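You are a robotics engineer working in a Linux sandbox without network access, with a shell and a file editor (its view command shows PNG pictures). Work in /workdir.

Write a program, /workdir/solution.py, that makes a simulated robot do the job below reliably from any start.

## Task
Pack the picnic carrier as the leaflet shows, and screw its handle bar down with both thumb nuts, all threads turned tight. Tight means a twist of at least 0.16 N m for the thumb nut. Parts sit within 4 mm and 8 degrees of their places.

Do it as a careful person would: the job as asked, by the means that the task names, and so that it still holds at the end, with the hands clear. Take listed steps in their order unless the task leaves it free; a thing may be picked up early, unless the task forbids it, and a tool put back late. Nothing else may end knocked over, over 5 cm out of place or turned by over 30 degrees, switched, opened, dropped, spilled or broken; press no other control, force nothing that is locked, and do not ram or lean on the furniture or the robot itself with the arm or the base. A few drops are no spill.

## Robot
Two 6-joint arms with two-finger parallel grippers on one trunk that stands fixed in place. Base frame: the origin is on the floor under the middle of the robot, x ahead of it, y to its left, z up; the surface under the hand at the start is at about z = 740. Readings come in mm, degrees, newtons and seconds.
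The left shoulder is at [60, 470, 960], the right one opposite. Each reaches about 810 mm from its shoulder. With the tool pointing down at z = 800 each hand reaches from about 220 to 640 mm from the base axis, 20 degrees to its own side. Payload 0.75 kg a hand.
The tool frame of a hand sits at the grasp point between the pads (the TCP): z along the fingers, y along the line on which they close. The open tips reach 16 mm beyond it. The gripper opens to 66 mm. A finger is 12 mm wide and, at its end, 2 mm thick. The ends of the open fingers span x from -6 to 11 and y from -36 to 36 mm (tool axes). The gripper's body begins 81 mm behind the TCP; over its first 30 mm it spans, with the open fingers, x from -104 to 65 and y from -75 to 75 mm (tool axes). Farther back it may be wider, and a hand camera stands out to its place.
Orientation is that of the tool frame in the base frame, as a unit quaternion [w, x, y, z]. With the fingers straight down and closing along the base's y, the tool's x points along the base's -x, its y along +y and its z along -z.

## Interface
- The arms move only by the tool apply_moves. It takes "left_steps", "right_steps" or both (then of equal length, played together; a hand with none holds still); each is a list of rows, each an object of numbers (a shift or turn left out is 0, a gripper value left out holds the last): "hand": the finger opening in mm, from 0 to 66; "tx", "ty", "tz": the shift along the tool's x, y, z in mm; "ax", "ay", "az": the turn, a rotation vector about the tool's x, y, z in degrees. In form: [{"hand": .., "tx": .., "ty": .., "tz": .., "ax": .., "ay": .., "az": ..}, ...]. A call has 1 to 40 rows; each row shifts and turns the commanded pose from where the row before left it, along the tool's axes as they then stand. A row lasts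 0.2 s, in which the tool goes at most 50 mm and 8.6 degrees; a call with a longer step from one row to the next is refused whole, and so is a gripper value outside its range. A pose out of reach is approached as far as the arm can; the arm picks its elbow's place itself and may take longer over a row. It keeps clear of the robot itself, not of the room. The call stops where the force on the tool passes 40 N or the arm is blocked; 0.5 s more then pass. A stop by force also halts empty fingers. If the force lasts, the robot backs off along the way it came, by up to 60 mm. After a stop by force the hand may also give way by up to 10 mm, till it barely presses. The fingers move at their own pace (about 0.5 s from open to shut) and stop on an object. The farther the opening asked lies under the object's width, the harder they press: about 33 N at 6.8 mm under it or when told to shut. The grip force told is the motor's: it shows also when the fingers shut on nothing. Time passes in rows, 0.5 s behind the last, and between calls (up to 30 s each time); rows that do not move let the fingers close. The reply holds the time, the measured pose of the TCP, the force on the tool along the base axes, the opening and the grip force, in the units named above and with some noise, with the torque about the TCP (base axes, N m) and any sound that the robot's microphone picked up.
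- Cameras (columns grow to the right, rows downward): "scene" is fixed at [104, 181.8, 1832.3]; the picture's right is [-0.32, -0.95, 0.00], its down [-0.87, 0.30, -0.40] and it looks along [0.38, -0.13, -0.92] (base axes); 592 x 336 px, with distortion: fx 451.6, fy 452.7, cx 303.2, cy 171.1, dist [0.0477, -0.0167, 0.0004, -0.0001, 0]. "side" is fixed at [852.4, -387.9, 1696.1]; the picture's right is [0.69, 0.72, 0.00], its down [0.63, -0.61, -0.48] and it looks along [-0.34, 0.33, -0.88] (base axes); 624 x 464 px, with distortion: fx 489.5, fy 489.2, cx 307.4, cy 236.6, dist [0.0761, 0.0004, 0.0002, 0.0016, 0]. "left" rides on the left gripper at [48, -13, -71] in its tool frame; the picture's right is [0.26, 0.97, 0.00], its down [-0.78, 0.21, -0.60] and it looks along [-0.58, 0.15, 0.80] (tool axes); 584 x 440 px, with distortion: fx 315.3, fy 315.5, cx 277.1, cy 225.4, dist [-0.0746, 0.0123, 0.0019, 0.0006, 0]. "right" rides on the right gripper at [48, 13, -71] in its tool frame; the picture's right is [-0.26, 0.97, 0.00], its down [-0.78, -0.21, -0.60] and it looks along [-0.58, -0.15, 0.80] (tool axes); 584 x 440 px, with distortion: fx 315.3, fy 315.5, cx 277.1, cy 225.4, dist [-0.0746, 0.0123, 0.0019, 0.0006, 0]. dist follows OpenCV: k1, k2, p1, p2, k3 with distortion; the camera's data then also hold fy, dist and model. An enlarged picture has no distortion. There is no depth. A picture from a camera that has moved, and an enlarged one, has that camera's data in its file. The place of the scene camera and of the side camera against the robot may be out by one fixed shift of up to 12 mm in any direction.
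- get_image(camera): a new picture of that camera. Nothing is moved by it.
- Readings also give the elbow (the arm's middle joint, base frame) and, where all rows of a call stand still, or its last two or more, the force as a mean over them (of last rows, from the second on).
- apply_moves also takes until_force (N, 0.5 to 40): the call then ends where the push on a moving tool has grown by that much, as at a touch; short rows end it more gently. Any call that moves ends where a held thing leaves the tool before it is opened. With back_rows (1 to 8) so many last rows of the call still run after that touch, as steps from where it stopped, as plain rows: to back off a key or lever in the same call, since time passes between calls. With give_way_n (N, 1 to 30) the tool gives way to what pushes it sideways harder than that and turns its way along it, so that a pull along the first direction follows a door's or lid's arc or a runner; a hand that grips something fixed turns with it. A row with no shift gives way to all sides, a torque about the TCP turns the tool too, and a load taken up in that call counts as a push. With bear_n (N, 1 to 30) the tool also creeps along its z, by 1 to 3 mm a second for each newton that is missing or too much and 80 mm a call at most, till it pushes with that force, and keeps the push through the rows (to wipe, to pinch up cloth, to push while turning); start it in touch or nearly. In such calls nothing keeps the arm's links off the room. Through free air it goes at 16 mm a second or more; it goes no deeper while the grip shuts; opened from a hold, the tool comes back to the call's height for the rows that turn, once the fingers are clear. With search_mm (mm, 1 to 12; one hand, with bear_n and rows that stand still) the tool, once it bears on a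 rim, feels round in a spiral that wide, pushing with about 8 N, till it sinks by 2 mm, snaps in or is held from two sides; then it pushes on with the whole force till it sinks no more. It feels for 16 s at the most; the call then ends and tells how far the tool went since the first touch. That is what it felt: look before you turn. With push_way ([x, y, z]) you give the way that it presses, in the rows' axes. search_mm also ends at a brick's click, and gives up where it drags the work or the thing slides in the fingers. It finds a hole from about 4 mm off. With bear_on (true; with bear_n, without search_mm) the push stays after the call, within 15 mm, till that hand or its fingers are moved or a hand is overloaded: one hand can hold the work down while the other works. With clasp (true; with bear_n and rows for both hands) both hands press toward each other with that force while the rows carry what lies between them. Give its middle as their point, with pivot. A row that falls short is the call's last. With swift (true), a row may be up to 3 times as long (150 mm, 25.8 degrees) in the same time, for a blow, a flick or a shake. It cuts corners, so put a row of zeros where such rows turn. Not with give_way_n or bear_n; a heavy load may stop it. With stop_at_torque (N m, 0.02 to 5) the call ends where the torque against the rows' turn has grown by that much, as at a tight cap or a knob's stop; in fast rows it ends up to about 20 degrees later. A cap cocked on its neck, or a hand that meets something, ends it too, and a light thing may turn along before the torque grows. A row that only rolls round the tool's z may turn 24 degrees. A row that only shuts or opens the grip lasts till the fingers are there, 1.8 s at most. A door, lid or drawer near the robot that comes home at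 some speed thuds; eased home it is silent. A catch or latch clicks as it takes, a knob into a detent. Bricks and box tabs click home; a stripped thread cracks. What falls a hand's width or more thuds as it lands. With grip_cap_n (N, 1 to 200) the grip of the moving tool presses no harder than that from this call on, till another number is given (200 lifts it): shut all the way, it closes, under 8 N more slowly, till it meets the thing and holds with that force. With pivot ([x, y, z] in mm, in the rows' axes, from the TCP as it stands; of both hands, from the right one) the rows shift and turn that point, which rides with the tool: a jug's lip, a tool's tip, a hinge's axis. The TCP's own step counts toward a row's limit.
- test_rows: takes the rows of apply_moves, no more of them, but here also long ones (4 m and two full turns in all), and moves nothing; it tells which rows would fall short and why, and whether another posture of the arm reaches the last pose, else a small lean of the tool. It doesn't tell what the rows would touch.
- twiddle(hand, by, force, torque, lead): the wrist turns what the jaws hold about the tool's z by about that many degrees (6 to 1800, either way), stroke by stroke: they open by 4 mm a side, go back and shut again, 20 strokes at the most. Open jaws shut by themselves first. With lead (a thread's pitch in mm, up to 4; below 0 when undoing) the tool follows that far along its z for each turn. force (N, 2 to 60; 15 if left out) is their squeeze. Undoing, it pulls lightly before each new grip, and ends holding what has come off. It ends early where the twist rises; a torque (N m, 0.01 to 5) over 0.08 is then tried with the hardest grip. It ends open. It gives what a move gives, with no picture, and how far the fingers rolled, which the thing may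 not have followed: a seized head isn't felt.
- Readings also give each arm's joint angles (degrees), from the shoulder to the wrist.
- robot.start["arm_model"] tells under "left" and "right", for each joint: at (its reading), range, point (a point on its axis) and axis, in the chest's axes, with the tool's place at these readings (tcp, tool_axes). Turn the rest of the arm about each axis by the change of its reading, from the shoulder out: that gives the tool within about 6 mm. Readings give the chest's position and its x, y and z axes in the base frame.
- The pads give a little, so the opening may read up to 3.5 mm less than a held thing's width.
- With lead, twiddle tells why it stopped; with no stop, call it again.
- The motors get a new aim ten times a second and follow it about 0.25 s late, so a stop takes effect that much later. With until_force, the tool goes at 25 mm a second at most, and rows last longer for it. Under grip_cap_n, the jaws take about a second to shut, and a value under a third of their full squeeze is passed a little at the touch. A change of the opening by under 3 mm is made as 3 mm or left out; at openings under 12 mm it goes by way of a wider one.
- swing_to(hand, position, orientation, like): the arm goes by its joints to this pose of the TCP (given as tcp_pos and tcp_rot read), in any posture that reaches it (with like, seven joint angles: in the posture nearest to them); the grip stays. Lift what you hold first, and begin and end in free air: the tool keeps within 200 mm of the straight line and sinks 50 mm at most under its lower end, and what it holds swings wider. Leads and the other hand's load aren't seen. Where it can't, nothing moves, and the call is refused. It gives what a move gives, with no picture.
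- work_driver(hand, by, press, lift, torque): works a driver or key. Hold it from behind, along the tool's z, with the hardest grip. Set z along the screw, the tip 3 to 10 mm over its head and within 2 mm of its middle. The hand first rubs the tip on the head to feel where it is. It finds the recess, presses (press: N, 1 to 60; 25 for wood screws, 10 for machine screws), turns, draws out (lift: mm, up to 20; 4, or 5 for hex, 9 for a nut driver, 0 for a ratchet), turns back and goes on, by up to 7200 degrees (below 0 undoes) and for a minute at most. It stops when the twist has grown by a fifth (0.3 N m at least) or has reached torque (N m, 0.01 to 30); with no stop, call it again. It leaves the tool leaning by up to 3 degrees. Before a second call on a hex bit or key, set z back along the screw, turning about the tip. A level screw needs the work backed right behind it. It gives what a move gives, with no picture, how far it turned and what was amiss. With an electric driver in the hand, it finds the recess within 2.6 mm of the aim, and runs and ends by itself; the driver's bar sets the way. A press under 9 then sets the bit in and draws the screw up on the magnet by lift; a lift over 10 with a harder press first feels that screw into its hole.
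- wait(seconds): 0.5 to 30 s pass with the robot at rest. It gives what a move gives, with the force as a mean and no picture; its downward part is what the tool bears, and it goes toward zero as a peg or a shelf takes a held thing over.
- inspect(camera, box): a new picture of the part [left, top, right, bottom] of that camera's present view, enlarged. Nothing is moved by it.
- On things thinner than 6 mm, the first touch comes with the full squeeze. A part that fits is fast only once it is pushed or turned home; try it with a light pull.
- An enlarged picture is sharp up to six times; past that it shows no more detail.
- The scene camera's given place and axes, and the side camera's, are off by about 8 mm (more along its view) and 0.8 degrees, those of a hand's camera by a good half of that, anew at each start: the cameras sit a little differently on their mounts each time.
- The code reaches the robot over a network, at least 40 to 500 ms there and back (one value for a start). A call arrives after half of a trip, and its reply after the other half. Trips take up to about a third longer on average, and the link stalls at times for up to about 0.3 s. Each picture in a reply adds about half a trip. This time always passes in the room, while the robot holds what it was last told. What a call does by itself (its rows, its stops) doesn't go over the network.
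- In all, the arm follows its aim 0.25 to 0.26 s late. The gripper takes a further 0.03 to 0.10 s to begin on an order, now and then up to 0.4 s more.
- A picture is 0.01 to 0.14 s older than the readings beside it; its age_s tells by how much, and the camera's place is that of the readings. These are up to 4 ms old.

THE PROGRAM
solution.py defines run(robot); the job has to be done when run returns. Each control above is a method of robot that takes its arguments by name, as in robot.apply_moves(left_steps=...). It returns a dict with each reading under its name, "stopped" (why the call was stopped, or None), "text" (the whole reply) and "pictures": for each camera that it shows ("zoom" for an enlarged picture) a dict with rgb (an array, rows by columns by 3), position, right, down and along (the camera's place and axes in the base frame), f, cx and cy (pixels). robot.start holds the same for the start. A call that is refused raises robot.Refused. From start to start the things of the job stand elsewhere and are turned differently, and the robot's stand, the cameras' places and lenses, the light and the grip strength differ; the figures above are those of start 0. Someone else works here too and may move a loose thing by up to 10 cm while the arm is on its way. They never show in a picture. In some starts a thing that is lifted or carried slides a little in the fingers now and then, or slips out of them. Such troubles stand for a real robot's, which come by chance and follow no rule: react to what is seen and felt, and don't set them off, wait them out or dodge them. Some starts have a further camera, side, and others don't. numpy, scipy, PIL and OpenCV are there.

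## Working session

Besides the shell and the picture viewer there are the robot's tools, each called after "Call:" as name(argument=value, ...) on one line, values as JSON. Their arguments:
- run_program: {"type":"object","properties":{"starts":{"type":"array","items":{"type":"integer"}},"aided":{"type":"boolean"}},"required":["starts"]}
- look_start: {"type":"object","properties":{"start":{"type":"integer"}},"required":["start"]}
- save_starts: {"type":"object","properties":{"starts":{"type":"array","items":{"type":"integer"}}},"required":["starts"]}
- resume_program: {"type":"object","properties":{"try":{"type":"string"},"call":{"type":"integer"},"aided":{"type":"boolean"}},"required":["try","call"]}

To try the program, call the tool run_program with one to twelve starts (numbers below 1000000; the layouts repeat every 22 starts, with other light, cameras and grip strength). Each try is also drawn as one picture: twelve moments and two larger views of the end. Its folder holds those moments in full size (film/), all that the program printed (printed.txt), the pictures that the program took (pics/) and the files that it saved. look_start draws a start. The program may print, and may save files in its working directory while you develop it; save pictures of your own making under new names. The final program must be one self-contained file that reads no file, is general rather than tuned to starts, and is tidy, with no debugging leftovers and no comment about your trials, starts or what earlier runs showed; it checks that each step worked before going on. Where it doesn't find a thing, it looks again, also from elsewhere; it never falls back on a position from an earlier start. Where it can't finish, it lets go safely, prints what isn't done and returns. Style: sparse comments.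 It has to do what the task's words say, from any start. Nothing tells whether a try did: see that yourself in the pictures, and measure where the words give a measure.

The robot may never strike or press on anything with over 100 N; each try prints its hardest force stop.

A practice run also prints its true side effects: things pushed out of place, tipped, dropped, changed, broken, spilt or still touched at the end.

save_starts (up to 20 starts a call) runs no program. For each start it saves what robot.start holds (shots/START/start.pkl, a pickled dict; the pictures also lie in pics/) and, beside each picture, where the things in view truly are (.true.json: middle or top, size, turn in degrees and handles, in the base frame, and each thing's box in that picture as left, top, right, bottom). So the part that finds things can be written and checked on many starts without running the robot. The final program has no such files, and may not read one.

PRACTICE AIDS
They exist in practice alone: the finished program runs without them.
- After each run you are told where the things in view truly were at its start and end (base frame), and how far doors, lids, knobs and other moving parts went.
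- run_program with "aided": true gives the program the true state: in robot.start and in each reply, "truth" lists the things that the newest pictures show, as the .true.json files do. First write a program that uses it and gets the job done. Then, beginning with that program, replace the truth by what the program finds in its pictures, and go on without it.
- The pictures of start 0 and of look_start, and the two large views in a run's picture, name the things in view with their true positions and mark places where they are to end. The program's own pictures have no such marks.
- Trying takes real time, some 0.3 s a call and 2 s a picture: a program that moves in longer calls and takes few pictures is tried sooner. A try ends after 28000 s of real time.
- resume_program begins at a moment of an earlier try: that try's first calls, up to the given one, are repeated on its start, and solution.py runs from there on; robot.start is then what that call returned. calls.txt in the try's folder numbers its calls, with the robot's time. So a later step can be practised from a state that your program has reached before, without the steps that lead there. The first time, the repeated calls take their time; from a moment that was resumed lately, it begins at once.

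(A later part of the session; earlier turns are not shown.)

Call:
run_program(starts=[1,2,4,5,6,7], aided=true)

```text
start 1: the program ran to its end; ended at 1461 s after 747 calls; force stops 0; side effects: none; picture: runs/030_start1/film.png
truly, at the start (base frame, mm): carrier frame middle [431.0, 146.0, 836.0], turned 66.0 degrees; green tier middle [594.0, 617.0, 763.0], turned 42.0 degrees; white tier middle [335.0, 600.0, 763.0], turned -166.0 degrees; pink tier middle [600.0, 419.0, 763.0], turned -171.0 degrees; cross divider middle [330.0, -94.0, 755.0], turned 73.0 degrees; tier lid middle [431.0, 409.0, 754.0], turned -129.0 degrees; sake flask middle [624.0, 309.0, 798.0], turned 82.0 degrees; sake cup middle [595.0, 46.0, 754.0], turned -57.0 degrees; sake flask middle [503.0, -111.0, 798.0], turned 5.0 degrees; sake cup middle [607.0, 130.0, 754.0], turned -119.0 degrees; spice shaker middle [393.0, -350.0, 780.0], turned 159.0 degrees; handle bar middle [550.0, -233.0, 765.0], turned -4.0 degrees; thumb nut middle [517.0, -373.0, 748.0], turned -61.0 degrees; thumb nut middle [364.0, -216.0, 748.0], turned -22.0 degrees
truly, at the end (base frame, mm): carrier frame middle [327.0, 24.0, 836.0], turned 95.0 degrees; green tier middle [331.0, -23.0, 778.0], turned -85.0 degrees; white tier middle [330.0, -23.0, 820.0], turned -85.0 degrees; pink tier middle [329.0, -23.0, 862.0], turned 95.0 degrees; cross divider middle [331.0, -24.0, 778.0], turned -173.0 degrees; tier lid middle [328.0, -23.0, 895.0], turned -85.0 degrees; sake flask middle [355.0, 75.0, 812.0], turned 177.0 degrees; sake cup middle [354.0, 74.0, 864.0], turned 65.0 degrees; sake flask middle [291.0, 68.0, 812.0], turned 39.0 degrees; sake cup middle [289.0,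 67.0, 864.0], turned -159.0 degrees; spice shaker middle [318.0, 115.0, 794.0], turned -121.0 degrees; handle bar middle [328.0, 25.0, 938.0], turned 95.0 degrees; thumb nut middle [317.0, 143.0, 931.0], turned -150.0 degrees; thumb nut middle [336.0, -94.0, 931.0], turned 162.0 degrees
FINISHED real 664
END []

start 2: the program ran to its end; ended at 1856 s after 899 calls; force stops 0; side effects: none; picture: runs/030_start2/film.png
truly, at the start (base frame, mm): carrier frame middle [558.0, -47.0, 836.0], turned -75.0 degrees; green tier middle [567.0, 411.0, 763.0], turned -151.0 degrees; white tier middle [347.0, 415.0, 763.0], turned -121.0 degrees; pink tier middle [578.0, 245.0, 763.0], turned -117.0 degrees; cross divider middle [339.0, -55.0, 755.0], turned 126.0 degrees; tier lid middle [340.0, 123.0, 754.0], turned 149.0 degrees; sake flask middle [362.0, -381.0, 798.0], turned -117.0 degrees; sake cup middle [553.0, -357.0, 754.0], turned -96.0 degrees; sake flask middle [556.0, -270.0, 798.0], turned 98.0 degrees; sake cup middle [739.0, -293.0, 754.0], turned -169.0 degrees; spice shaker middle [291.0, -349.0, 780.0], turned 46.0 degrees; handle bar middle [440.0, -533.0, 765.0], turned -152.0 degrees; thumb nut middle [359.0, -216.0, 748.0], turned 91.0 degrees; thumb nut middle [410.0, -166.0, 748.0], turned -168.0 degrees
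truly, at the end (base frame, mm): carrier frame middle [348.0, -5.0, 836.0], turned -88.0 degrees; green tier middle [346.0, 42.0, 778.0], turned -178.0 degrees; white tier middle [345.0, 41.0, 820.0], turned -178.0 degrees; pink tier middle [344.0, 40.0, 862.0], turned -88.0 degrees; cross divider middle [346.0, 41.0, 778.0], turned -179.0 degrees; tier lid middle [344.0, 39.0, 895.0], turned 92.0 degrees; sake flask middle [382.0, -50.0, 812.0], turned 56.0 degrees; sake cup middle [382.0, -51.0, 864.0], turned 98.0 degrees; sake flask middle [317.0, -52.0, 812.0], turned -109.0 degrees; sake cup middle [316.0, -53.0, 864.0], turned 162.0 degrees; spice shaker middle [351.0, -95.0, 794.0], turned -84.0 degrees; handle bar middle [347.0, -6.0, 938.0], turned -88.0 degrees; thumb nut middle [352.0, -123.0, 931.0], turned -98.0 degrees; thumb nut middle [344.0, 114.0, 931.0], turned -60.0 degrees
FINISHED real 843
END []

start 4: the program ran to its end; ended at 1524 s after 797 calls; force stops 0; side effects: none; picture: runs/030_start4/film.png
truly, at the start (base frame, mm): carrier frame middle [394.0, -10.0, 836.0], turned 178.0 degrees; green tier middle [578.0, 336.0, 763.0], turned 119.0 degrees; white tier middle [361.0, 351.0, 763.0], turned 35.0 degrees; pink tier middle [531.0, 172.0, 763.0], turned 93.0 degrees; cross divider middle [314.0, -342.0, 755.0], turned 9.0 degrees; tier lid middle [331.0, 170.0, 754.0], turned 143.0 degrees; sake flask middle [561.0, -200.0, 798.0], turned -141.0 degrees; sake cup middle [588.0, -22.0, 754.0], turned 172.0 degrees; sake flask middle [325.0, -183.0, 798.0], turned 71.0 degrees; sake cup middle [440.0, -249.0, 754.0], turned -87.0 degrees; spice shaker middle [407.0, -350.0, 780.0], turned 17.0 degrees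; handle bar middle [496.0, -519.0, 765.0], turned -52.0 degrees; thumb nut middle [419.0, -157.0, 748.0], turned -6.0 degrees; thumb nut middle [242.0, -136.0, 748.0], turned -60.0 degrees; leaflet middle [745.0, -60.0, 873.0], turned -92.0 degrees
truly, at the end (base frame, mm): carrier frame middle [335.0, -5.0, 836.0], turned -94.0 degrees; green tier middle [338.0, 41.0, 778.0], turned 176.0 degrees; white tier middle [339.0, 42.0, 820.0], turned -4.0 degrees; pink tier middle [339.0, 42.0, 862.0], turned 86.0 degrees; cross divider middle [337.0, 40.0, 778.0], turned -94.0 degrees; tier lid middle [340.0, 42.0, 895.0], turned 86.0 degrees; sake flask middle [364.0, -55.0, 812.0], turned -175.0 degrees; sake cup middle [300.0, -49.0, 864.0], turned -107.0 degrees; sake flask middle [299.0, -49.0, 812.0], turned -8.0 degrees; sake cup middle [365.0, -56.0, 864.0], turned -121.0 degrees; spice shaker middle [329.0, -96.0, 794.0], turned -105.0 degrees; handle bar middle [335.0, -6.0, 938.0], turned 86.0 degrees; thumb nut middle [343.0, 114.0, 931.0], turned -73.0 degrees; thumb nut middle [327.0, -124.0, 931.0], turned -22.0 degrees
FINISHED real 726
END []

start 5: the program ran to its end; ended at 1394 s after 630 calls; force stops 0; side effects: none; picture: runs/030_start5/film.png
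truly, at the start (base frame, mm): carrier frame middle [463.0, 0.0, 836.0], turned 104.0 degrees; green tier middle [680.0, 508.0, 763.0], turned -36.0 degrees; white tier middle [358.0, 448.0, 763.0], turned 28.0 degrees; pink tier middle [664.0, 265.0, 763.0], turned -120.0 degrees; cross divider middle [308.0, -252.0, 755.0], turned -3.0 degrees; tier lid middle [351.0, 265.0, 754.0], turned 148.0 degrees; sake flask middle [480.0, -191.0, 798.0], turned -116.0 degrees; sake cup middle [637.0, -122.0, 754.0], turned -180.0 degrees; sake flask middle [529.0, -286.0, 798.0], turned 6.0 degrees; sake cup middle [291.0, -39.0, 754.0], turned 113.0 degrees; spice shaker middle [397.0, -193.0, 780.0], turned 43.0 degrees; handle bar middle [550.0, -394.0, 765.0], turned 7.0 degrees; thumb nut middle [421.0, -319.0, 748.0], turned 103.0 degrees; thumb nut middle [593.0, -188.0, 748.0], turned 105.0 degrees
truly, at the end (base frame, mm): carrier frame middle [328.0, -4.0, 836.0], turned -89.0 degrees; green tier middle [327.0, 42.0, 778.0], turned 1.0 degrees; white tier middle [326.0, 41.0, 820.0], turned 1.0 degrees; pink tier middle [325.0, 40.0, 862.0], turned -89.0 degrees; cross divider middle [327.0, 41.0, 778.0], turned -90.0 degrees; tier lid middle [325.0, 40.0, 895.0], turned 91.0 degrees; sake flask middle [296.0, -52.0, 812.0], turned -176.0 degrees; sake cup middle [360.0, -51.0, 864.0], turned -111.0 degrees; sake flask middle [362.0, -52.0, 812.0], turned -9.0 degrees; sake cup middle [295.0, -52.0, 864.0], turned 61.0 degrees; spice shaker middle [328.0, -95.0, 794.0], turned -27.0 degrees; handle bar middle [329.0, -6.0, 938.0], turned 91.0 degrees; thumb nut middle [329.0, -123.0, 931.0], turned 136.0 degrees; thumb nut middle [327.0, 115.0, 931.0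], turned -29.0 degrees
FINISHED real 625
END []

start 6: the program ran to its end; ended at 1185 s after 688 calls; force stops 0; side effects: none; picture: runs/030_start6/film.png
truly, at the start (base frame, mm): carrier frame middle [478.0, 117.0, 836.0], turned -5.0 degrees; green tier middle [529.0, 479.0, 763.0], turned -43.0 degrees; white tier middle [354.0, 501.0, 763.0], turned 160.0 degrees; pink tier middle [518.0, 304.0, 763.0], turned 172.0 degrees; cross divider middle [321.0, -155.0, 755.0], turned 12.0 degrees; tier lid middle [325.0, 284.0, 754.0], turned -178.0 degrees; sake flask middle [323.0, -274.0, 798.0], turned 48.0 degrees; sake cup middle [419.0, -14.0, 754.0], turned -155.0 degrees; sake flask middle [554.0, -142.0, 798.0], turned 115.0 degrees; sake cup middle [674.0, -248.0, 754.0], turned 140.0 degrees; spice shaker middle [429.0, -129.0, 780.0], turned -116.0 degrees; handle bar middle [413.0, -363.0, 765.0], turned 178.0 degrees; thumb nut middle [500.0, -14.0, 748.0], turned 145.0 degrees; thumb nut middle [603.0, -51.0, 748.0], turned 161.0 degrees
truly, at the end (base frame, mm): carrier frame middle [330.0, 39.0, 836.0], turned -92.0 degrees; green tier middle [332.0, 86.0, 778.0], turned -3.0 degrees; white tier middle [333.0, 85.0, 820.0], turned 87.0 degrees; pink tier middle [333.0, 85.0, 862.0], turned -93.0 degrees; cross divider middle [332.0, 86.0, 778.0], turned 88.0 degrees; tier lid middle [334.0, 84.0, 895.0], turned 177.0 degrees; sake flask middle [296.0, -5.0, 812.0], turned 1.0 degrees; sake cup middle [297.0, -5.0, 864.0], turned 174.0 degrees; sake flask middle [361.0, -9.0, 812.0], turned -127.0 degrees; sake cup middle [361.0, -9.0, 864.0], turned -132.0 degrees; spice shaker middle [326.0, -51.0, 794.0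], turned 79.0 degrees; handle bar middle [331.0, 40.0, 938.0], turned -93.0 degrees; thumb nut middle [325.0, -79.0, 931.0], turned 118.0 degrees; thumb nut middle [335.0, 158.0, 931.0], turned 82.0 degrees
FINISHED real 565
END []

start 7: the program ran to its end; ended at 1311 s after 750 calls; force stops 1, the hardest at 40 N; side effects: none; picture: runs/030_start7/film.png
truly, at the start (base frame, mm): carrier frame middle [516.0, 7.0, 836.0], turned -25.0 degrees; green tier middle [638.0, 462.0, 763.0], turned -98.0 degrees; white tier middle [462.0, 460.0, 763.0], turned -122.0 degrees; pink tier middle [630.0, 238.0, 763.0], turned -61.0 degrees; cross divider middle [412.0, -224.0, 755.0], turned -87.0 degrees; tier lid middle [393.0, 217.0, 754.0], turned -151.0 degrees; sake flask middle [322.0, -213.0, 798.0], turned 2.0 degrees; sake cup middle [563.0, -153.0, 754.0], turned 97.0 degrees; sake flask middle [631.0, -284.0, 798.0], turned 50.0 degrees; sake cup middle [480.0, -333.0, 754.0], turned -173.0 degrees; spice shaker middle [678.0, -142.0, 780.0], turned -116.0 degrees; handle bar middle [579.0, -480.0, 765.0], turned 150.0 degrees; thumb nut middle [508.0, -263.0, 748.0], turned -126.0 degrees; thumb nut middle [334.0, -66.0, 748.0], turned -108.0 degrees
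truly, at the end (base frame, mm): carrier frame middle [339.0, -19.0, 836.0], turned 89.0 degrees; green tier middle [337.0, -66.0, 778.0], turned 179.0 degrees; white tier middle [337.0, -66.0, 820.0], turned 88.0 degrees; pink tier middle [338.0, -65.0, 862.0], turned -92.0 degrees; cross divider middle [336.0, -66.0, 778.0], turned -2.0 degrees; tier lid middle [339.0, -64.0, 895.0], turned -92.0 degrees; sake flask middle [308.0, 29.0, 812.0], turned 15.0 degrees; sake cup middle [373.0, 26.0, 864.0], turned 156.0 degrees; sake flask middle [373.0, 26.0, 812.0], turned 108.0 degrees; sake cup middle [308.0, 27.0, 864.0], turned -86.0 degrees; spice shaker middle [340.0, 72.0, 794.0], turned 33.0 degrees; handle bar middle [339.0, -18.0, 938.0], turned -92.0 degrees; thumb nut middle [342.0, 100.0, 931.0], turned -118.0 degrees; thumb nut middle [336.0, -138.0, 931.0], turned -15.0 degrees
FINISHED real 651
END []
```

```bash
cd /workdir; ls; wc -l src/*.py; ls runs | tail -20; cat build.sh
```

```text
build.sh
dev
lay.py
mont.py
pics
runs
shots
solution.py
src
start0
  172 src/a_geom.py
  153 src/b_parts.py
  142 src/c_vision.py
  122 src/c_wfinder.py
  207 src/d_arm.py
  107 src/e_calib.py
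  303 src/f_plan.py
  320 src/g_cell.py
  332 src/h_job.py
 1858 total
026_start12
026_start13
026_start15
026_start22
026_start30
026_start32
026_start34
026_start8
027_start0
028_start1
028_start2
028_start3
028_start4
029_start4
030_start1
030_start2
030_start4
030_start5
030_start6
030_start7
#!/bin/sh
# usage: build.sh dev [checkpoint.pkl] [extra.py] | build.sh
cd /workdir
if [ -n "$1" ]; then
  cat src/[a-y]_*.py dev/main.py $3 > solution.py
  [ -n "$2" ] && [ "$2" != - ] && python3 -c "import sys,zlib,base64;print('STATE=%r'%base64.b64encode(zlib.compress(open('$2','rb').read())))" >> solution.py
else cat src/[a-z]_*.py | grep -v '#D$' > solution.py; fi
python3 -c "import ast;ast.parse(open('solution.py').read())"
```

```bash
cd /workdir; cat src/h_job.py
```

```text
def seated(kind, miss):
    """Whether a part that misses its seat by so much is all the way in. A shallow foot must be in on all sides."""
    if FITS[kind].depth < 10:
        return miss[2] + 50 * np.radians(np.abs(miss[3:5]).max()) < 2.7
    return miss[2] < 4 and norm(miss[3:5]) < 7


class Job(Cell):
    """The leaflet's steps."""

    def prepare(self):
        for arm in self.arms:
            arm.sync()
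        self.persist(self.search, [self.frame, self.leaflet])
        self.persist(self.calibrate, 5)
        self.leaflet.lost = True
        self.persist(self.search, [self.leaflet] + self.parts)
        checkpoint(self, 'surveyed') #D

    def place_frame(self):
        """Bring the frame to where the hands reach all of it."""
        station = choose_station(self.arms, self.frame, self.things(self.frame))
        trace('station', self.frame.T[:2, 3], yaw_of(self.frame.T), '->', station[:2, 3], yaw_of(station)) #D
        start = self.frame.T
        for _ in range(12):
            if self.persist(self.work_towards, station):
                break
        if self.frame.T is not start:
            self.persist(self.calibrate, 3)

    def work_towards(self, station):
        """Clear one part from the frame's way, or move the frame. True when nothing is left to do."""
        left = offset(station, self.frame.T)
        arrived = norm(left[:2]) < 8 and abs(left[5]) < 4
        path = slide_path(self.frame.T, self.frame.T if arrived else station, 25)
        swept = np.vstack([put(T, self.frame.footprint) for T in path])
        choices = [(self.clearing(part, path, swept), part) for part in self.parts]
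        transfer, part = min((c for c in choices if c[0] and c[0].arm), key=lambda c: c[0].cost, default=(None, None))
        if transfer:
            trace('clear', part.name, transfer.cost, part.T[:2, 3], '->', transfer.T[:2, 3]) #D
            self.shift(part, transfer)
        elif not arrived:
            self.carry_frame(path)
        return arrived and not transfer

    def clearing(self, part, path, swept):
        """The transfer that takes the part away if it is in the frame's way or would be hemmed in by the carrier."""
        now, carrier = self.points(part), put(path[-1], carrier_before(part.name))
        source = Reach(self.arms, part.kind, part.T, now)
        if not in_the_way(path, part):
            later = Reach(self.arms, part.kind, part.T, np.vstack([self.points(part, self.frame), carrier]))
            if later.taking_costs().min() <= source.taking_costs().min() + REGRIP + 2:
                return None
        seats = [path[-1] @ pose(seat + Z * FITS[part.kind].early) for seat in dict(STEPS)[part.name]]
        spots, stop_cost = free_spots(part, now, swept)
        between = Reach(self.arms, part.kind, spots, np.vstack([now, carrier]))
        return relay(source, Reach(self.arms, part.kind, seats, carrier, True), between, stop_cost, (1, 2, 3))

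    def carry_frame(self, path):
        """Pinch the frame and take it, just off the table, as far along the path as one grip allows."""
        frame = self.frame
        cost = np.maximum.accumulate(strains(self.arms, 'frame', path)[..., 0]) + of_grips('frame', 'cost')[:, 0]
        cost += np.linspace(25, 0, len(path))[:, None, None]
        cost[:4] = np.inf
        posts = put(inv(frame.T), frame.crown[frame.crown[:, 2] > TABLE + 40])
        for k in np.argsort(cost, None):
            end, a, row = np.unravel_index(k, cost.shape)
            arm, grip = self.arms[a], grips_on('frame')[row, 0]
            if cost.flat[k] == np.inf:
                raise Trouble('no hand can move the frame')
            others = posts[norm(posts[:, :2] - put(grip.G, grip.pad)[:2], axis=1) > 30]
            if all(tightness(T @ grip.G, grip.opening, np.vstack([self.points(frame), put(T, others)])) < 1 for T in path[:end + 1]):
                break
        trace('carry', arm.side, row, end, cost.flat[k]) #D
        self.take(arm, frame, grip)
        start, hover = frame.T, 0
        while put(grip.G, grip.pad)[2] < 100 and frame.T[2, 3] < start[2, 3] + 2.5 and hover < 25:
            hover += 5
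            arm.follow([arm.joints(shifted(start, hover * Z) @ inv(frame.held))], learn=False)
        trace('  lifted', hover, offset(frame.T, start)) #D
        way = np.array([shifted(T, hover * Z) @ inv(frame.held) for T in slide_path(start, path[end], 40)])
        arm.follow(timed(arm, arm.joints(way), 50.0), learn=False)
        lag = offset(path[end], frame.T) * [1, 1, 0, 0, 0, 1]
        lead = nudged(path[end], lag.clip(-15, 15)) @ inv(frame.held)
        arm.follow(arm.line(shifted(lead, hover * Z), 30, way[-1]), learn=False)
        trace('  carried', lag, offset(frame.T, path[end]), arm.gap) #D
        arm.move(standing(frame.T) @ inv(frame.held), 15, learn=False)
        self.let_go(arm)
        frame.T = standing(frame.T)
        self.spot(arm.look(), frame)

    def seat_for(self, kind, seat):
        """The seat's pose in the frame's axes, as near to its place as the tier or flask under it allows."""
        under = [part for part in self.packed() if part.kind in ('tier', 'flask') and norm(part.seat[:2, 3] - seat[:2]) < 10]
        if not under:
            return pose(seat)
        below = max(under, key=lambda part: part.seat[2, 3])
        top, play = put(below.seat, Z * below.height)[:2], 0.3 if kind == 'divider' else 0.7
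        yaw = wrap(yaw_of(below.seat), 90) if below.kind == 'tier' else 0
        return level((*np.clip(seat[:2], top - play, top + play), seat[2]), yaw - np.clip(yaw, -0.4, 0.4))

    def fetch(self, name, seats):
        """Take one of the loose parts of this name so that it can go on one of the seats."""
        kind = name.split()[-1]
        ends = np.array([self.frame.T @ shifted(self.seat_for(kind, seat), FITS[kind].early * Z) for seat in seats])
        for _ in range(5):
            choices = []
            for part in (part for part in self.parts if part.name == name and part.seat is None):
                points = self.points(part)
                source, target = Reach(self.arms, kind, part.T, points), Reach(self.arms, kind, ends, points, True)
                transfer = relay(source, target)
                if transfer.cost > source.taking_costs().min() + target.cost.min() + REGRIP:
                    spots, stop_cost = free_spots(part, points, self.frame.crown)
                    transfer = relay(source, target, Reach(self.arms, kind, spots, points), stop_cost, (0, 1, 2, 3))
                choices.append((transfer, part))
            transfer, part = min(choices, key=lambda choice: choice[0].cost)
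            trace('fetch', name, transfer.cost, transfer.stops, transfer.arm and transfer.T[:2, 3]) #D
            if not transfer.arm and not part.not_at:
                part.lost, part.not_at = True, [part.T[:3, 3] + 20 * Z]
                raise Again(f'no grip takes the {name} where it seems to be')
            if not transfer.arm:
                self.make_room(part)
            elif transfer.stops:
                self.shift(part, transfer)
            else:
                self.take(transfer.arm, part, transfer.take)
                return transfer.arm, seats[norm(ends - transfer.T, axis=(1, 2)).argmin()], transfer.leave
        raise Again(f'no grip takes the {name} to its place')

    def make_room(self, wanted):
        """Move the nearest loose part that may be hemming the wanted one in."""
        near = [part for part in self.parts if part.seat is None and part is not wanted
                and norm(part.T[:2, 3] - wanted.T[:2, 3]) < part.radius + part.height + wanted.radius + 30]
        for part in sorted(near, key=lambda part: norm(part.T[:2, 3] - wanted.T[:2, 3]) - part.radius - part.height):
            points = self.points(part)
            spots, stop_cost = free_spots(part, points, self.frame.crown)
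            spots = spots[(stop_cost < REGRIP + 1) & (norm(spots[:, :2, 3] - wanted.T[:2, 3], axis=1) > 200)]
            transfer = relay(Reach(self.arms, part.kind, part.T, points), Reach(self.arms, part.kind, spots, points))
            if transfer.arm:
                return self.shift(part, transfer)
        raise Trouble(f'no grip takes the {wanted.name} to its place')

    def observe(self, arm, S):
        """Measure the load and the carrier, and make sure that this hold still takes the load to the seat S."""
        self.see_carrier(arm, self.see_load(arm))
        part = arm.load
        askew, tool = tilt_of(inv(part.grip.G @ part.held)), self.frame.T @ shifted(S, FITS[part.kind].early * Z) @ inv(part.held)
        if askew > (7 if part.kind == 'nut' else 12) or tightness(tool, arm.gap, self.points(part)) + strain(arm, tool) == np.inf:
            trace('  askew', askew, tightness(tool, arm.gap, self.points(part)), strain(arm, tool)) #D
            raise Again(f'the {part.name} has slid too far in the fingers')

    def pack(self, name, seats):
        """Put one part of this name on one of the seats. Returns that seat."""
        arm, seat, grip = self.fetch(name, seats)
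        part, S = arm.load, self.seat_for(arm.load.kind, seat)
        S = S @ level((0, 0, 0), yaw_of(grip.G @ inv(part.grip.G)))
        if part.kind == 'nut':
            self.start_nut(arm, S)
        else:
            self.insert(arm, S)
        self.let_go(arm)
        self.confirm(arm, part, S)
        return seat

    def insert(self, arm, S):
        """Lower the load onto the seat S, wiggling as it enters."""
        part, (depth, early, sway, twist) = arm.load, FITS[arm.load.kind]

        def goal(up, aside=(0, 0), yaw=0.0):
            return self.frame.T @ S @ level((*aside, up), yaw) @ inv(part.held)

        self.travel(arm, goal(depth + 15))
        self.observe(arm, S)
        for attempt, aside in enumerate([(0, 0), (0, 0), (1.5, 0), (-1.5, 0), (0, 1.5), (0, -1.5), (3, 0), (-3, 0)]):
            arm.move(goal(depth + 5), 40)
            self.observe(arm, S)
            if part.kind == 'bar':
                self.watch_bar(arm)
            arm.move(goal(depth + 2.5, aside), 20)
            arm.settle(goal(depth + 2.5, aside), 0.6, part.held[:3, 3])
            trace('  aligned', offset(arm.T @ part.held, goal(0) @ part.held)) #D
            bottom = early or (0.5 if part.kind == 'cup' else -3)
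            low = max(depth - (12 if part.kind == 'bar' else 6), bottom)
            phases = np.linspace(0, 1, 25)
            size = (1 + 0.5 * bool(attempt)) * np.minimum(1, 6 * np.minimum(phases, 1 - phases))
            wiggle = [goal(depth + 2 + s * (low - depth - 2), aside + k * sway * np.array([np.cos(6 * np.pi * s), np.sin(6 * np.pi * s)]),
                           k * twist * np.sin(5 * np.pi * s)) for s, k in zip(phases, size)]
            arm.follow(arm.joints(np.array(wiggle)), learn=False)
            trace('  wiggled', low, offset(arm.T @ part.held, goal(0) @ part.held)) #D
            if low > bottom and (inv(self.frame.T @ S) @ part.T)[2, 3] < low + 4:
                arm.move(goal(bottom), 20, learn=False)
            self.observe(arm, S)
            miss = offset(inv(self.frame.T) @ part.T, S)
            trace('  bottom', miss) #D
            if seated(part.kind, miss - np.r_[early * Z, 0, 0, 0]):
                arm.move(goal(miss[2] + 0.8), 15, learn=False)
                arm.settle(goal(miss[2] + 0.8), 0.7, part.held[:3, 3], 3 * (part.kind in ('tier', 'lid', 'cup')))
                trace('  centred', offset(inv(self.frame.T) @ part.T, S)) #D
                return
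            arm.move(shifted(arm.T, Z * (depth + 5 - miss[2])), 20, learn=False)
        raise Again(f'the {part.name} does not go in')

    def watch_bar(self, arm):
        """The hand's camera can't see the bar's ends, so a fixed camera tells how they stand to the studs."""
        bar, corners = arm.load, np.r_[np.eye(3), -np.eye(3)] * [70, 60, 20]
        for camera in sorted(self.cameras):
            boxes = [self.cameras[camera].box_round(put(self.frame.T, corners + [x, 0, 180])) for x in (POST - 20, 20 - POST)]
            views = [self.fixed_view(camera, box) for box in boxes]
            bar.T = arm.T @ bar.held
            if self.register(camera, views, np.array([3, 3, 3, 0.4, 0.4, 0.4])):
                fit = Fit([(self.furnish(view, bar), bar.shape) for view in views], bar.T, np.array([3, 3, 1, 1, 1, 1]), None, WIDE)
                trace('  bar', camera, fit.score, fit.count, offset(inv(self.frame.T) @ fit.T, inv(self.frame.T) @ bar.T), fit.spread, show='bar', view=self.furnish(views[0], bar), items=[(bar.shape, fit.T)]) #D
                if fit.score > 0.3 and fit.spread[:2].max() < 0.8:
                    bar.T, bar.held = fit.T, inv(arm.T) @ fit.T
                    return

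    def confirm(self, arm, part, S):
        """Look whether the part that was let go sits on the seat S."""
        view = arm.look()
        part.T = self.frame.T @ S @ level((0, 0, 8 * (part.kind == 'nut')), yaw_of(inv(self.frame.T @ S) @ part.T))
        self.see_carrier(arm, view)
        finder = Finder(self.furnish(view, part))
        fit = finder.rate(part, Fit([(finder.view, part.shape)], part.T, np.array([3, 3, 4, 2, 2, 3]), None, WIDE), True)
        miss = offset(inv(self.frame.T) @ fit.T, S)
        trace('RESULT', part.name, fit.merit, fit.score, miss, show='result', view=finder.view, items=[(part.shape, fit.T)]) #D
        part.T = fit.T
        if fit.merit < 0.12:
            part.lost = True
            raise Again(f'the {part.name} did not stay')
        if part.kind != 'nut' and (norm(miss[:2]) > 3.2 or not seated(part.kind, miss)):
            raise Again(f'the {part.name} does not sit right')
        part.seat = inv(self.frame.T) @ fit.T

    def over_stud(self, arm, S, up, roll, held):
        """The tool pose that has a nut, sitting at held in the fingers, up over the seat S with the wrist at this roll."""
        T = level(put(self.frame.T @ S, up * Z))
        return T @ level((0, 0, 0), arm.joints(T @ inv(held))[5] - roll) @ inv(held)

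    def start_nut(self, arm, S):
        """Set the held nut on its stud and turn it until the thread has it."""
        nut, depth = arm.load, FITS['nut'].depth

        def goal(up, roll=-130, aside=(0, 0)):
            return self.over_stud(arm, S @ pose((*aside, 0)), depth + up, roll, nut.held)

        self.travel(arm, goal(40))
        self.observe(arm, S)
        for aside in [(0, 0), (0, 0), (1.5, 0), (-1.5, 0), (0, 1.5), (0, -1.5)]:
            self.travel(arm, goal(25), margin=3.0)
            self.observe(arm, S)
            arm.move(goal(2, aside=aside), 30)
            arm.settle(goal(2, aside=aside), 0.5, nut.held[:3, 3])
            trace('  aligned', offset(inv(self.frame.T) @ arm.T @ nut.held, S)[:3]) #D
            turning = [goal(max(2 - k * 0.7, -5.5), -130 + 7.5 * k, aside) for k in range(38)]
            arm.follow(arm.joints(np.array(turning)), learn=False)
            self.observe(arm, S)
            miss = offset(inv(self.frame.T) @ nut.T, S)
            trace('  turned', miss[:3], arm.twist) #D
            if miss[2] < depth - 1.8 and norm(miss[:2]) < 3:
                arm.move(arm.T, 15, learn=False)
                return
            arm.move(shifted(arm.T, 12 * Z), 20, learn=False)
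        raise Again('the nut does not start on its stud')

    def tighten(self, nut):
        """Run a started nut down, stroke by stroke, and turn it tight."""
        S = pose((np.sign(nut.seat[0, 3]) * POST, 0, POST_TOP + 10.5))
        centred, deep = (inv(Grip((0, 0, 9.5), 90, 0, 27, pad=(x, 0, 10)).G) for x in (0.5, 2.5))
        arm = min(self.arms, key=lambda arm: strain(arm, self.over_stud(arm, S, 5, 0, centred)))
        idle, up, home = [], nut.seat[2, 3] - S[2, 3], False
        self.travel(arm, self.over_stud(arm, S, up + 25, -140, centred), 38, margin=3.0)
        for _ in range(20):
            self.see_carrier(arm, arm.look())
            tool = self.over_stud(arm, S, up, -60 if home else -145, deep if home else centred)
            arm.move(tool, 40)
            arm.settle(tool, 0.7, (0, 0, 10), 3)
            arm.fingers(0, grip_cap_n=200)
            trace('  grip', offset(arm.T, tool)[:3], arm.gap, 'up', up) #D
            if not 23 < arm.gap < 29:
                raise Again('the fingers miss the nut')
            if home and self.twist_home(arm, np.median(idle) if idle else 0.15):
                self.let_go(arm)
                arm.sync()
                return
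            before = arm.q[5]
            if not home and arm.roll(290, 15.0, stop_at_torque=0.08):
                idle.append(arm.twist)
                up = max(up - 290 / 360, 0)
                trace('  stroke', arm.twist, arm.gap, arm.q[5]) #D
                arm.fingers(38)
                arm.roll(-290)
            else:
                trace('  met', arm.twist, arm.gap, arm.q[5] - before) #D
                up, home = max(up - (arm.q[5] - before) / 360, 0), not home
                arm.play([arm.aim, shifted(arm.aim, 10 * Z), shifted(arm.aim, 30 * Z)], 38)
                arm.sync()
                self.travel(arm, self.over_stud(arm, S, up + 25, -60 if home else -145, centred), margin=3.0)
            nut.seat = shifted(S, up * Z)
        raise Trouble('a nut does not come tight')

    def twist_home(self, arm, idle):
        """Turn on by small steps. True once the twist, less the wrist's own friction, is well over what is asked."""
        twists, gap = [0.0], arm.gap
        for _ in range(30):
            arm.roll(3.0 if twists[-1] < 0.08 else 1.0)
            twists.append(arm.twist - idle)
            if min(twists[-2:]) > 0.25 or arm.gap < gap - 2:
                break
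        trace('  twists', idle, np.array(twists), gap, arm.gap) #D
        arm.roll(-2.0)
        return np.sort(twists)[-2] > 0.22

    def run(self):
        self.todo = [name for name, seats in STEPS for _ in seats] if not RESUMED else self.todo
        if self.frame.lost:
            self.prepare()
        if len(self.calibration.places) < 2 and not self.packed():
            self.place_frame()
        for name, seats in STEPS:
            seats = [s for s in seats if not any(p.name == name and norm(p.seat[:2, 3] - s[:2]) < 10 for p in self.packed())]
            while seats:
                checkpoint(self, name) #D
                seats.remove(self.persist(self.pack, name, seats))
                if name == 'nut':
                    checkpoint(self, 'tighten') #D
                    nut = next(p for p in self.packed() if p.kind == 'nut' and not hasattr(p, 'tight'))
                    self.persist(self.tighten, nut)
                    nut.tight = True
                self.todo.remove(name)
        self.park_both()
```

```bash
cd /workdir; cat src/g_cell.py
```

```text
def standing(T):
    return level((T[0, 3], T[1, 3], TABLE), yaw_of(T))


class Cell:
    """The arms, the things, and how they are found and moved about."""

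    def __init__(self, robot):
        self.robot = robot
        self.arms = [Arm(robot, side) for side in ('left', 'right')]
        for arm in self.arms:
            arm.both = self.arms
        self.frame, self.leaflet = Thing('frame'), Thing('leaflet')
        self.parts = [Thing(name) for name, seats in STEPS for _ in seats]
        self.calibration = Calibration(self.arms)
        self.cameras = {name: View(picture) for name, picture in robot.start['pictures'].items() if name in ('scene', 'side')}

    def things(self, *but):
        return [thing for thing in [self.frame, self.leaflet] + self.parts if thing.T is not None and thing not in but]

    def points(self, *but):
        return np.vstack([TRUNK] + [thing.crown for thing in self.things(*but) if not thing.lost])

    def packed(self):
        return [part for part in self.parts if part.seat is not None]

    def carrier(self):
        return Group([(self.frame.shape, np.eye(4))] + [(part.shape, part.seat) for part in self.packed()])

    def set_frame(self, T):
        self.frame.T = T
        for part in self.packed():
            part.T = T @ part.seat

    def travel(self, arm, T, gap=None, speed=200.0, margin=18.0):
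        for other in self.arms:
            if other is not arm and not other.parked:
                self.park(other)
        self.go(arm, within_reach(arm, T[None])[0], gap, speed, margin)

    def go(self, arm, q, gap=None, speed=200.0, margin=18.0):
        path = route(arm, q, self.points(arm.load), max(gap or 0, arm.gap), margin)
        arm.follow(timed(arm, path, speed), gap)

    def park(self, arm):
        """Rest the hand by the robot, where it hides least from the scene camera."""
        side, desk = np.sign(arm.shoulder[1]), grid((250, -600), (700, 600), 25)
        rests = [pose((80, side * 225, 1130), spin(2, roll - side * 85.0) @ spin(1, 180.0)) for roll in (0, 50, -50, 100, -100)]
        rest = max(rests, key=lambda T: self.cameras['scene'].unhidden(desk, [(Shape(HAND), T, 10.0)]).sum())
        self.go(arm, arm.joints(rest), None if arm.load else 66, 300.0, 30.0)
        arm.parked = True

    def park_both(self):
        for arm in self.arms:
            if not arm.parked:
                self.park(arm)

    def furnish(self, view, *but):
        """The view with the known things in it."""
        view = copy.copy(view)
        view.bodies = view.bodies + [(thing.shape, thing.T, 1.0) for thing in self.things(*but) if not thing.lost
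                                     and view.inside(view.pixels(put(thing.T, thing.hull.corners)), -60).any()]
        return view

    def fixed_view(self, camera, box=None):
        view = photograph(self.robot, camera, box)
        view.T, view.bodies = self.cameras[camera].T, [body for arm in self.arms for body in bodies_of(arm)]
        return view

    def register(self, camera, views, doubt):
        """Correct a fixed camera's pose so that it sees the carrier where the hands do."""
        sights = [(self.furnish(view, self.frame, *self.packed()), self.carrier()) for view in views]
        start = locate(*sights[0], self.frame.T, 35, doubt, (-1.5, 0, 1.5)).T if doubt[0] > 10 else self.frame.T
        fit = Fit(sights, start, doubt, self.frame.T, WIDE)
        trace('register', camera, fit.score, offset(fit.T, self.frame.T), show='reg', view=sights[0][0], items=[(sights[0][1], fit.T)]) #D
        if fit.score > 0.3:
            self.cameras[camera].T = self.frame.T @ inv(fit.T) @ self.cameras[camera].T
            for view in views:
                view.T = self.cameras[camera].T
        return fit.score > 0.3

    def overview(self, camera):
        """The table in nine enlarged pictures."""
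        self.park_both()
        wide = self.fixed_view(camera)
        box = wide.box_round(np.vstack([grid(*DESK, 20), grid(*DESK, 20) + 120 * Z]))
        size = (box[2:] - box[:2]) * 0.36
        corners = [box[:2] + (box[2:] - box[:2] - size) * [i, j] for i in (0, 0.5, 1) for j in (0, 0.5, 1)]
        view = mosaic(wide, [self.fixed_view(camera, np.r_[corner, corner + size]) for corner in corners])
        if self.calibration.sights and not self.frame.lost:
            self.register(camera, [view], np.array([20, 20, 10, 0.6, 0.6, 0.7]))
        return view

    def outlooks(self, near):
        """Ever more views of the table: the fixed cameras', then the hands'."""
        for camera in sorted(self.cameras):
            yield self.overview(camera)
        for target in sorted(grid((350, -450), (650, 500), 180), key=lambda p: norm(p - near)):
            arm = self.arms[int(target[1] < 0)]
            postures = vantages(arm, target)
            if len(postures):
                self.travel(arm, arm.tool(postures[strain(arm, arm.tool(postures)).argmin()]), 66)
                yield arm.look()

    def may_stand(self, thing, T):
        return not any(other.holds(T[:3, 3] + 8 * Z) for other in self.things(thing) if not other.lost)

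    def search(self, wanted):
        """Find the lost ones of these things. A doubtful likeness counts only when no view shows a better one."""
        missing = sorted((thing for thing in wanted if thing.lost), key=lambda thing: (thing.kind == 'shaker', -thing.radius))
        near = next((thing.T[:3, 3] for thing in missing if thing.T is not None), np.array([450, 0, TABLE]))
        doubtful = []
        for view in self.outlooks(near) if missing else ():
            finder = Finder(view)
            for thing in (thing for thing in missing if thing.lost):
                merit, T = self.seek(finder, view, thing)
                if merit > 0.32:
                    thing.T, thing.lost = T, False
                elif merit:
                    doubtful.append((merit, thing, T))
            trace('searched', show='search', view=view, items=[(t.shape, t.T) for t in self.things() if not t.lost]) #D
            if not any(thing.lost for thing in missing):
                break
        for _, thing, T in sorted(doubtful, key=lambda sighting: -sighting[0]):
            if thing.lost and self.may_stand(thing, T):
                thing.T, thing.lost = T, False
        self.set_frame(self.frame.T)
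        for thing in (thing for thing in missing if thing.lost):
            mishap, thing.not_at = Again if thing.not_at else Trouble, []
            raise mishap(f'the {thing.name} is nowhere to be seen')

    def seek(self, finder, view, thing):
        """The merit and the pose of the thing's best likeness in the view."""
        finder.view = self.furnish(view, thing)
        area, yaws = (((640, -400), (950, 400)), range(-12, 13, 3)) if thing is self.leaflet else (DESK, None)
        fit = finder.find(thing, *area, np.array([15, 15, 6, 0.5, 0.5, 6]), yaws,
                          lambda T: self.may_stand(thing, T) and all(norm(T[:3, 3] - p) > 12 for p in thing.not_at))
        trace('search', thing.name, fit and fit.merit, fit and fit.T[:3, 3]) #D
        if not fit:
            return 0, None
        eye = view.T[:3, 3]
        ray = fit.T[:3, 3] - eye
        return fit.merit, level(eye + ray * (TABLE - eye[2]) / ray[2], yaw_of(fit.T))

    def calibrate(self, count):
        """Look at the frame from several sides with each hand."""
        key, doubt = len(self.calibration.places), np.array([20, 20, 20, 5, 5, 5])
        for arm in self.arms:
            views = []
            for k, q in enumerate(telling_views(arm, self.frame.T, count)):
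                self.travel(arm, arm.tool(q), (66, 30, 50)[k % 3], 300.0)
                views.append(arm.look())
            if key == 0:
                self.calibration.set_mount(arm, find_mount(arm, views))
            earlier = list(self.calibration.sights)
            for _ in range(2):
                self.calibration.sights = list(earlier)
                for view in views:
                    F = self.calibration.places.get(key, self.frame.T)
                    fit = Finder(self.furnish(arm.hang(view), self.frame)).find(
                        self.frame, F[:2, 3] - 90, F[:2, 3] + 90, doubt, yaw_of(F) + np.arange(-9, 10, 3))
                    trace('calib', arm.side, fit and fit.score, fit and offset(fit.T, F), quiet=True) #D
                    if fit and fit.score > 0.4:
                        self.calibration.add(arm, view, fit, key)
                        self.calibration.solve()
            trace('calibrated', arm.side, len(self.calibration.sights) - len(earlier), arm.zero, offset(arm.eye, arm.told_eye)[:3], 'res', np.sqrt(np.mean([offset(arm.tool(q) @ arm.eye @ M, self.calibration.places[k]) ** 2 for b, q, M, w, k in self.calibration.sights if b is arm], 0))) #D
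            if len(self.calibration.sights) - len(earlier) < count / 2:
                self.frame.lost = True
                raise Again(f'the {arm.side} hand does not see the frame')
        self.set_frame(self.calibration.places[key])

    def spot(self, view, thing):
        """Find a loose thing in a hand's view, at or near where it was."""
        finder, p = Finder(self.furnish(view, thing)), thing.T[:3, 3]
        raised = p[2] > TABLE + 3
        fit = locate(finder.view, thing.shape, thing.T, 10, np.array([4, 4, 4, 3, 3, 4]) if raised else ON_TABLE)
        fits = [finder.rate(thing, fit, True)]
        if fit.merit < 0.45:
            fits.append(finder.find(thing, p - 125, p + 125, ON_TABLE, None, lambda T: self.may_stand(thing, T)))
        fit = max(filter(None, fits), key=lambda fit: fit.merit)
        trace('spot', thing.name, fit.merit, fit.score, offset(fit.T, thing.T), show='spot', view=finder.view, items=[(thing.shape, fit.T)]) #D
        if fit.merit < 0.17:
            thing.lost = True
            thing.not_at.append(p)
            raise Again(f'the {thing.name} is not where it was')
        period = thing.shape.period or 1e-6
        yaw = yaw_of(thing.T) + wrap(yaw_of(fit.T) - yaw_of(thing.T), period)
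        thing.T = level((*fit.T[:2, 3], fit.T[2, 3] if fit.T[2, 3] > TABLE + 3 else TABLE), yaw)

    def see_carrier(self, arm, view):
        """Correct the carrier's pose by a hand's view."""
        sight = self.furnish(view, self.frame, *self.packed()), self.carrier()
        doubt = np.array([3, 3, 1.5, 0.3, 0.3, 1.2])
        fit = Fit([sight], self.frame.T, doubt, standing(self.frame.T), WIDE[2:])
        if fit.score < 0.45:
            fit = max(fit, locate(*sight, standing(self.frame.T), 20, doubt * [4, 4, 1, 1, 1, 3], (-4, -2, 0, 2, 4)),
                      key=lambda other: other.score + 0.08 * (other is fit))
        trace('  carrier', fit.score, fit.count, offset(fit.T, self.frame.T), show='carrier', view=sight[0], items=[(sight[1], fit.T)]) #D
        if fit.score < 0.2 and fit.count > 40:
            self.frame.lost = True
            raise Again('the carrier is not where it was')
        self.set_frame(fit.T)

    def see_load(self, arm):
        """Measure how the load sits in the fingers, where it may have slid. Returns the view."""
        view, load = arm.look(), arm.load
        T, R, pad = view.tool @ load.held, view.tool[:3, :3], put(view.tool, load.grip.pad)
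        L = block_diag(R, R)
        L[:3, 3:] = np.radians(np.cross(R.T, T[:3, 3] - pad)).T
        sight = self.furnish(view, load), load.shape
        fit = Fit([sight], T, L @ np.diag(np.square([0.8, 0.5, 0.7, 1, 1.2, 1])) @ L.T, None, WIDE)
        if fit.score < 0.62:
            swung = [pose(pad, turn(R[:, 1] * a)) @ pose(-pad) @ T for a in range(-24, 25, 4)]
            starts = sorted((s for S in swung for s in slide(*sight, S, 14, R.T[[0, 2]])), key=lambda s: -s[0])
            for _, start in starts[:3]:
                other = Fit([sight], start, L @ np.diag(np.square([4, 0.7, 4, 1.5, 4, 1.5])) @ L.T, None, WIDE[2:])
                if other.score > max(1.2 * fit.score, 0.36) and other.count > 0.6 * fit.count:
                    fit = other
        trace('  held', fit.score, fit.count, offset(inv(view.tool) @ fit.T @ load.grip.G @ pose(load.grip.pad), pose(load.grip.pad)), 'gap', arm.gap, show='held', view=sight[0], items=[(load.shape, fit.T)]) #D
        load.T, load.held = fit.T, inv(view.tool) @ fit.T
        return view

    def take(self, arm, thing, grip):
        was = thing.T
        above = was @ grip.G @ pose((15, 0, -85))
        self.travel(arm, shifted(above, Z * rise_of_hand(above, 66, self.points(), 10)), 66)
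        self.spot(arm.look(), thing)
        change = offset(thing.T, was)
        if norm(change[:2]) > 8 or abs(change[5]) > 5:
            raise Again(f'the {thing.name} stands elsewhere')
        tool = thing.T @ grip.G
        self.travel(arm, shifted(tool, 25 * Z), grip.opening, 120.0, 3.0)
        arm.settle(shifted(tool, 25 * Z), 1.5, grip.pad, 2)
        if thing.kind in ('shaker', 'frame'):
            arm.move(shifted(tool, 5 * Z), 40)
            arm.settle(shifted(tool, 5 * Z), 0.8, grip.pad)
        arm.move(tool, 30, learn=False)
        if arm.T[2, 3] > tool[2, 3] + 5:
            raise Again(f'the fingers met something at the {thing.name}')
        if thing is not self.frame:
            arm.settle(tool, 1.0, grip.pad, 5)
        miss = offset(inv(arm.T) @ tool, np.eye(4))
        arm.fingers(0, grip_cap_n=15 if thing.kind in ('cup', 'nut') else 200)
        arm.fingers(0)
        trace('took', thing.name, arm.side, 'tilt', grip.tilt, 'gap', arm.gap, miss, 'q', arm.q.round()) #D
        if not -4 < arm.gap - grip.width < 2.5 or arm.gap < 1.5:
            raise Again(f'the {thing.name} is not in the fingers')
        arm.load, thing.grip, thing.not_at = thing, grip, []
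        thing.held = nudged(np.eye(4), miss * [1, 0, 1, 0, 1, 0]) @ inv(grip.G)

    def let_go(self, arm):
        """Open the fingers a little, draw the hand out upwards and open it wide."""
        arm.load = None
        arm.fingers(min(arm.gap + RELEASE + 1, 66))
        start = arm.T
        rise = max(rise_of_hand(start, 66, self.points(), 8), 60)
        path = within_reach(arm, np.array([shifted(start, Z * up) for up in np.linspace(0, rise, 12)]))
        arm.follow(timed(arm, path, 80.0))
        arm.fingers(66)

    def put_down(self, arm, T, grip):
        """Stand the load on the table at T, coming with this grip."""
        load = arm.load
        T = level(T[:3, 3], yaw_of(T @ grip.G @ inv(load.grip.G)))
        self.travel(arm, shifted(T, 25 * Z) @ inv(load.held))
        self.see_load(arm)
        for up, speed in ((6, 40), (-3, 15)):
            arm.move(shifted(T, up * Z) @ inv(load.held), speed, learn=up > 0)
        trace('  down', offset(arm.T @ load.held, T)) #D
        arm.move(arm.T, 15, learn=False)
        self.let_go(arm)
        load.T = standing(load.T)
        self.spot(arm.look(), load)

    def shift(self, thing, transfer):
        self.take(transfer.arm, thing, transfer.take)
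        self.put_down(transfer.arm, transfer.T, transfer.leave)

    def unload(self, arm):
        """Stand the load on the nearest free spot that the grip allows."""
        load = arm.load
        points = self.points(load)
        spots, cost = free_spots(load, points, self.frame.crown)
        tools = spots[:, None] @ np.array([level((0, 0, 0), a) for a in range(0, 360, 30)]) @ inv(load.held)
        cost = (cost + norm(spots[:, :2, 3] - load.T[:2, 3], axis=1) / 100)[:, None] + strain(arm, tools)
        cost[:, [bool(a % load.shape.period) if load.shape.period else False for a in range(0, 360, 30)]] = np.inf
        for k in np.argsort(cost, None)[:300]:
            tool = tools[np.unravel_index(k, cost.shape)]
            if cost.flat[k] < np.inf and tightness(tool, load.grip.width + RELEASE, points) < 1:
                return self.put_down(arm, tool @ load.held, load.grip)
        raise Trouble(f'there is no room to put the {load.name} down')

    def recover(self):
        """Get the hands empty and clear, and find what is lost."""
        for arm in self.arms:
            if arm.parked:
                continue
            if arm.load and arm.load is not self.frame:
                arm.move(shifted(arm.T, 25 * Z), 40, learn=False)
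            elif arm.load or rise_of_hand(arm.T, 66, self.points(), 5):
                self.let_go(arm)
            arm.sync()
            if arm.load:
                self.unload(arm)
        self.search([self.frame])
        self.search([self.leaflet] + self.parts if self.calibration.sights else [])

    def persist(self, action, *arguments):
        """Do the action, starting it over after each mishap."""
        for attempt in range(8):
            try:
                if attempt:
                    self.recover()
                return action(*arguments)
            except Again as mishap:
                reason = str(mishap)
                trace('AGAIN', reason) #D
        raise Trouble(reason)
```

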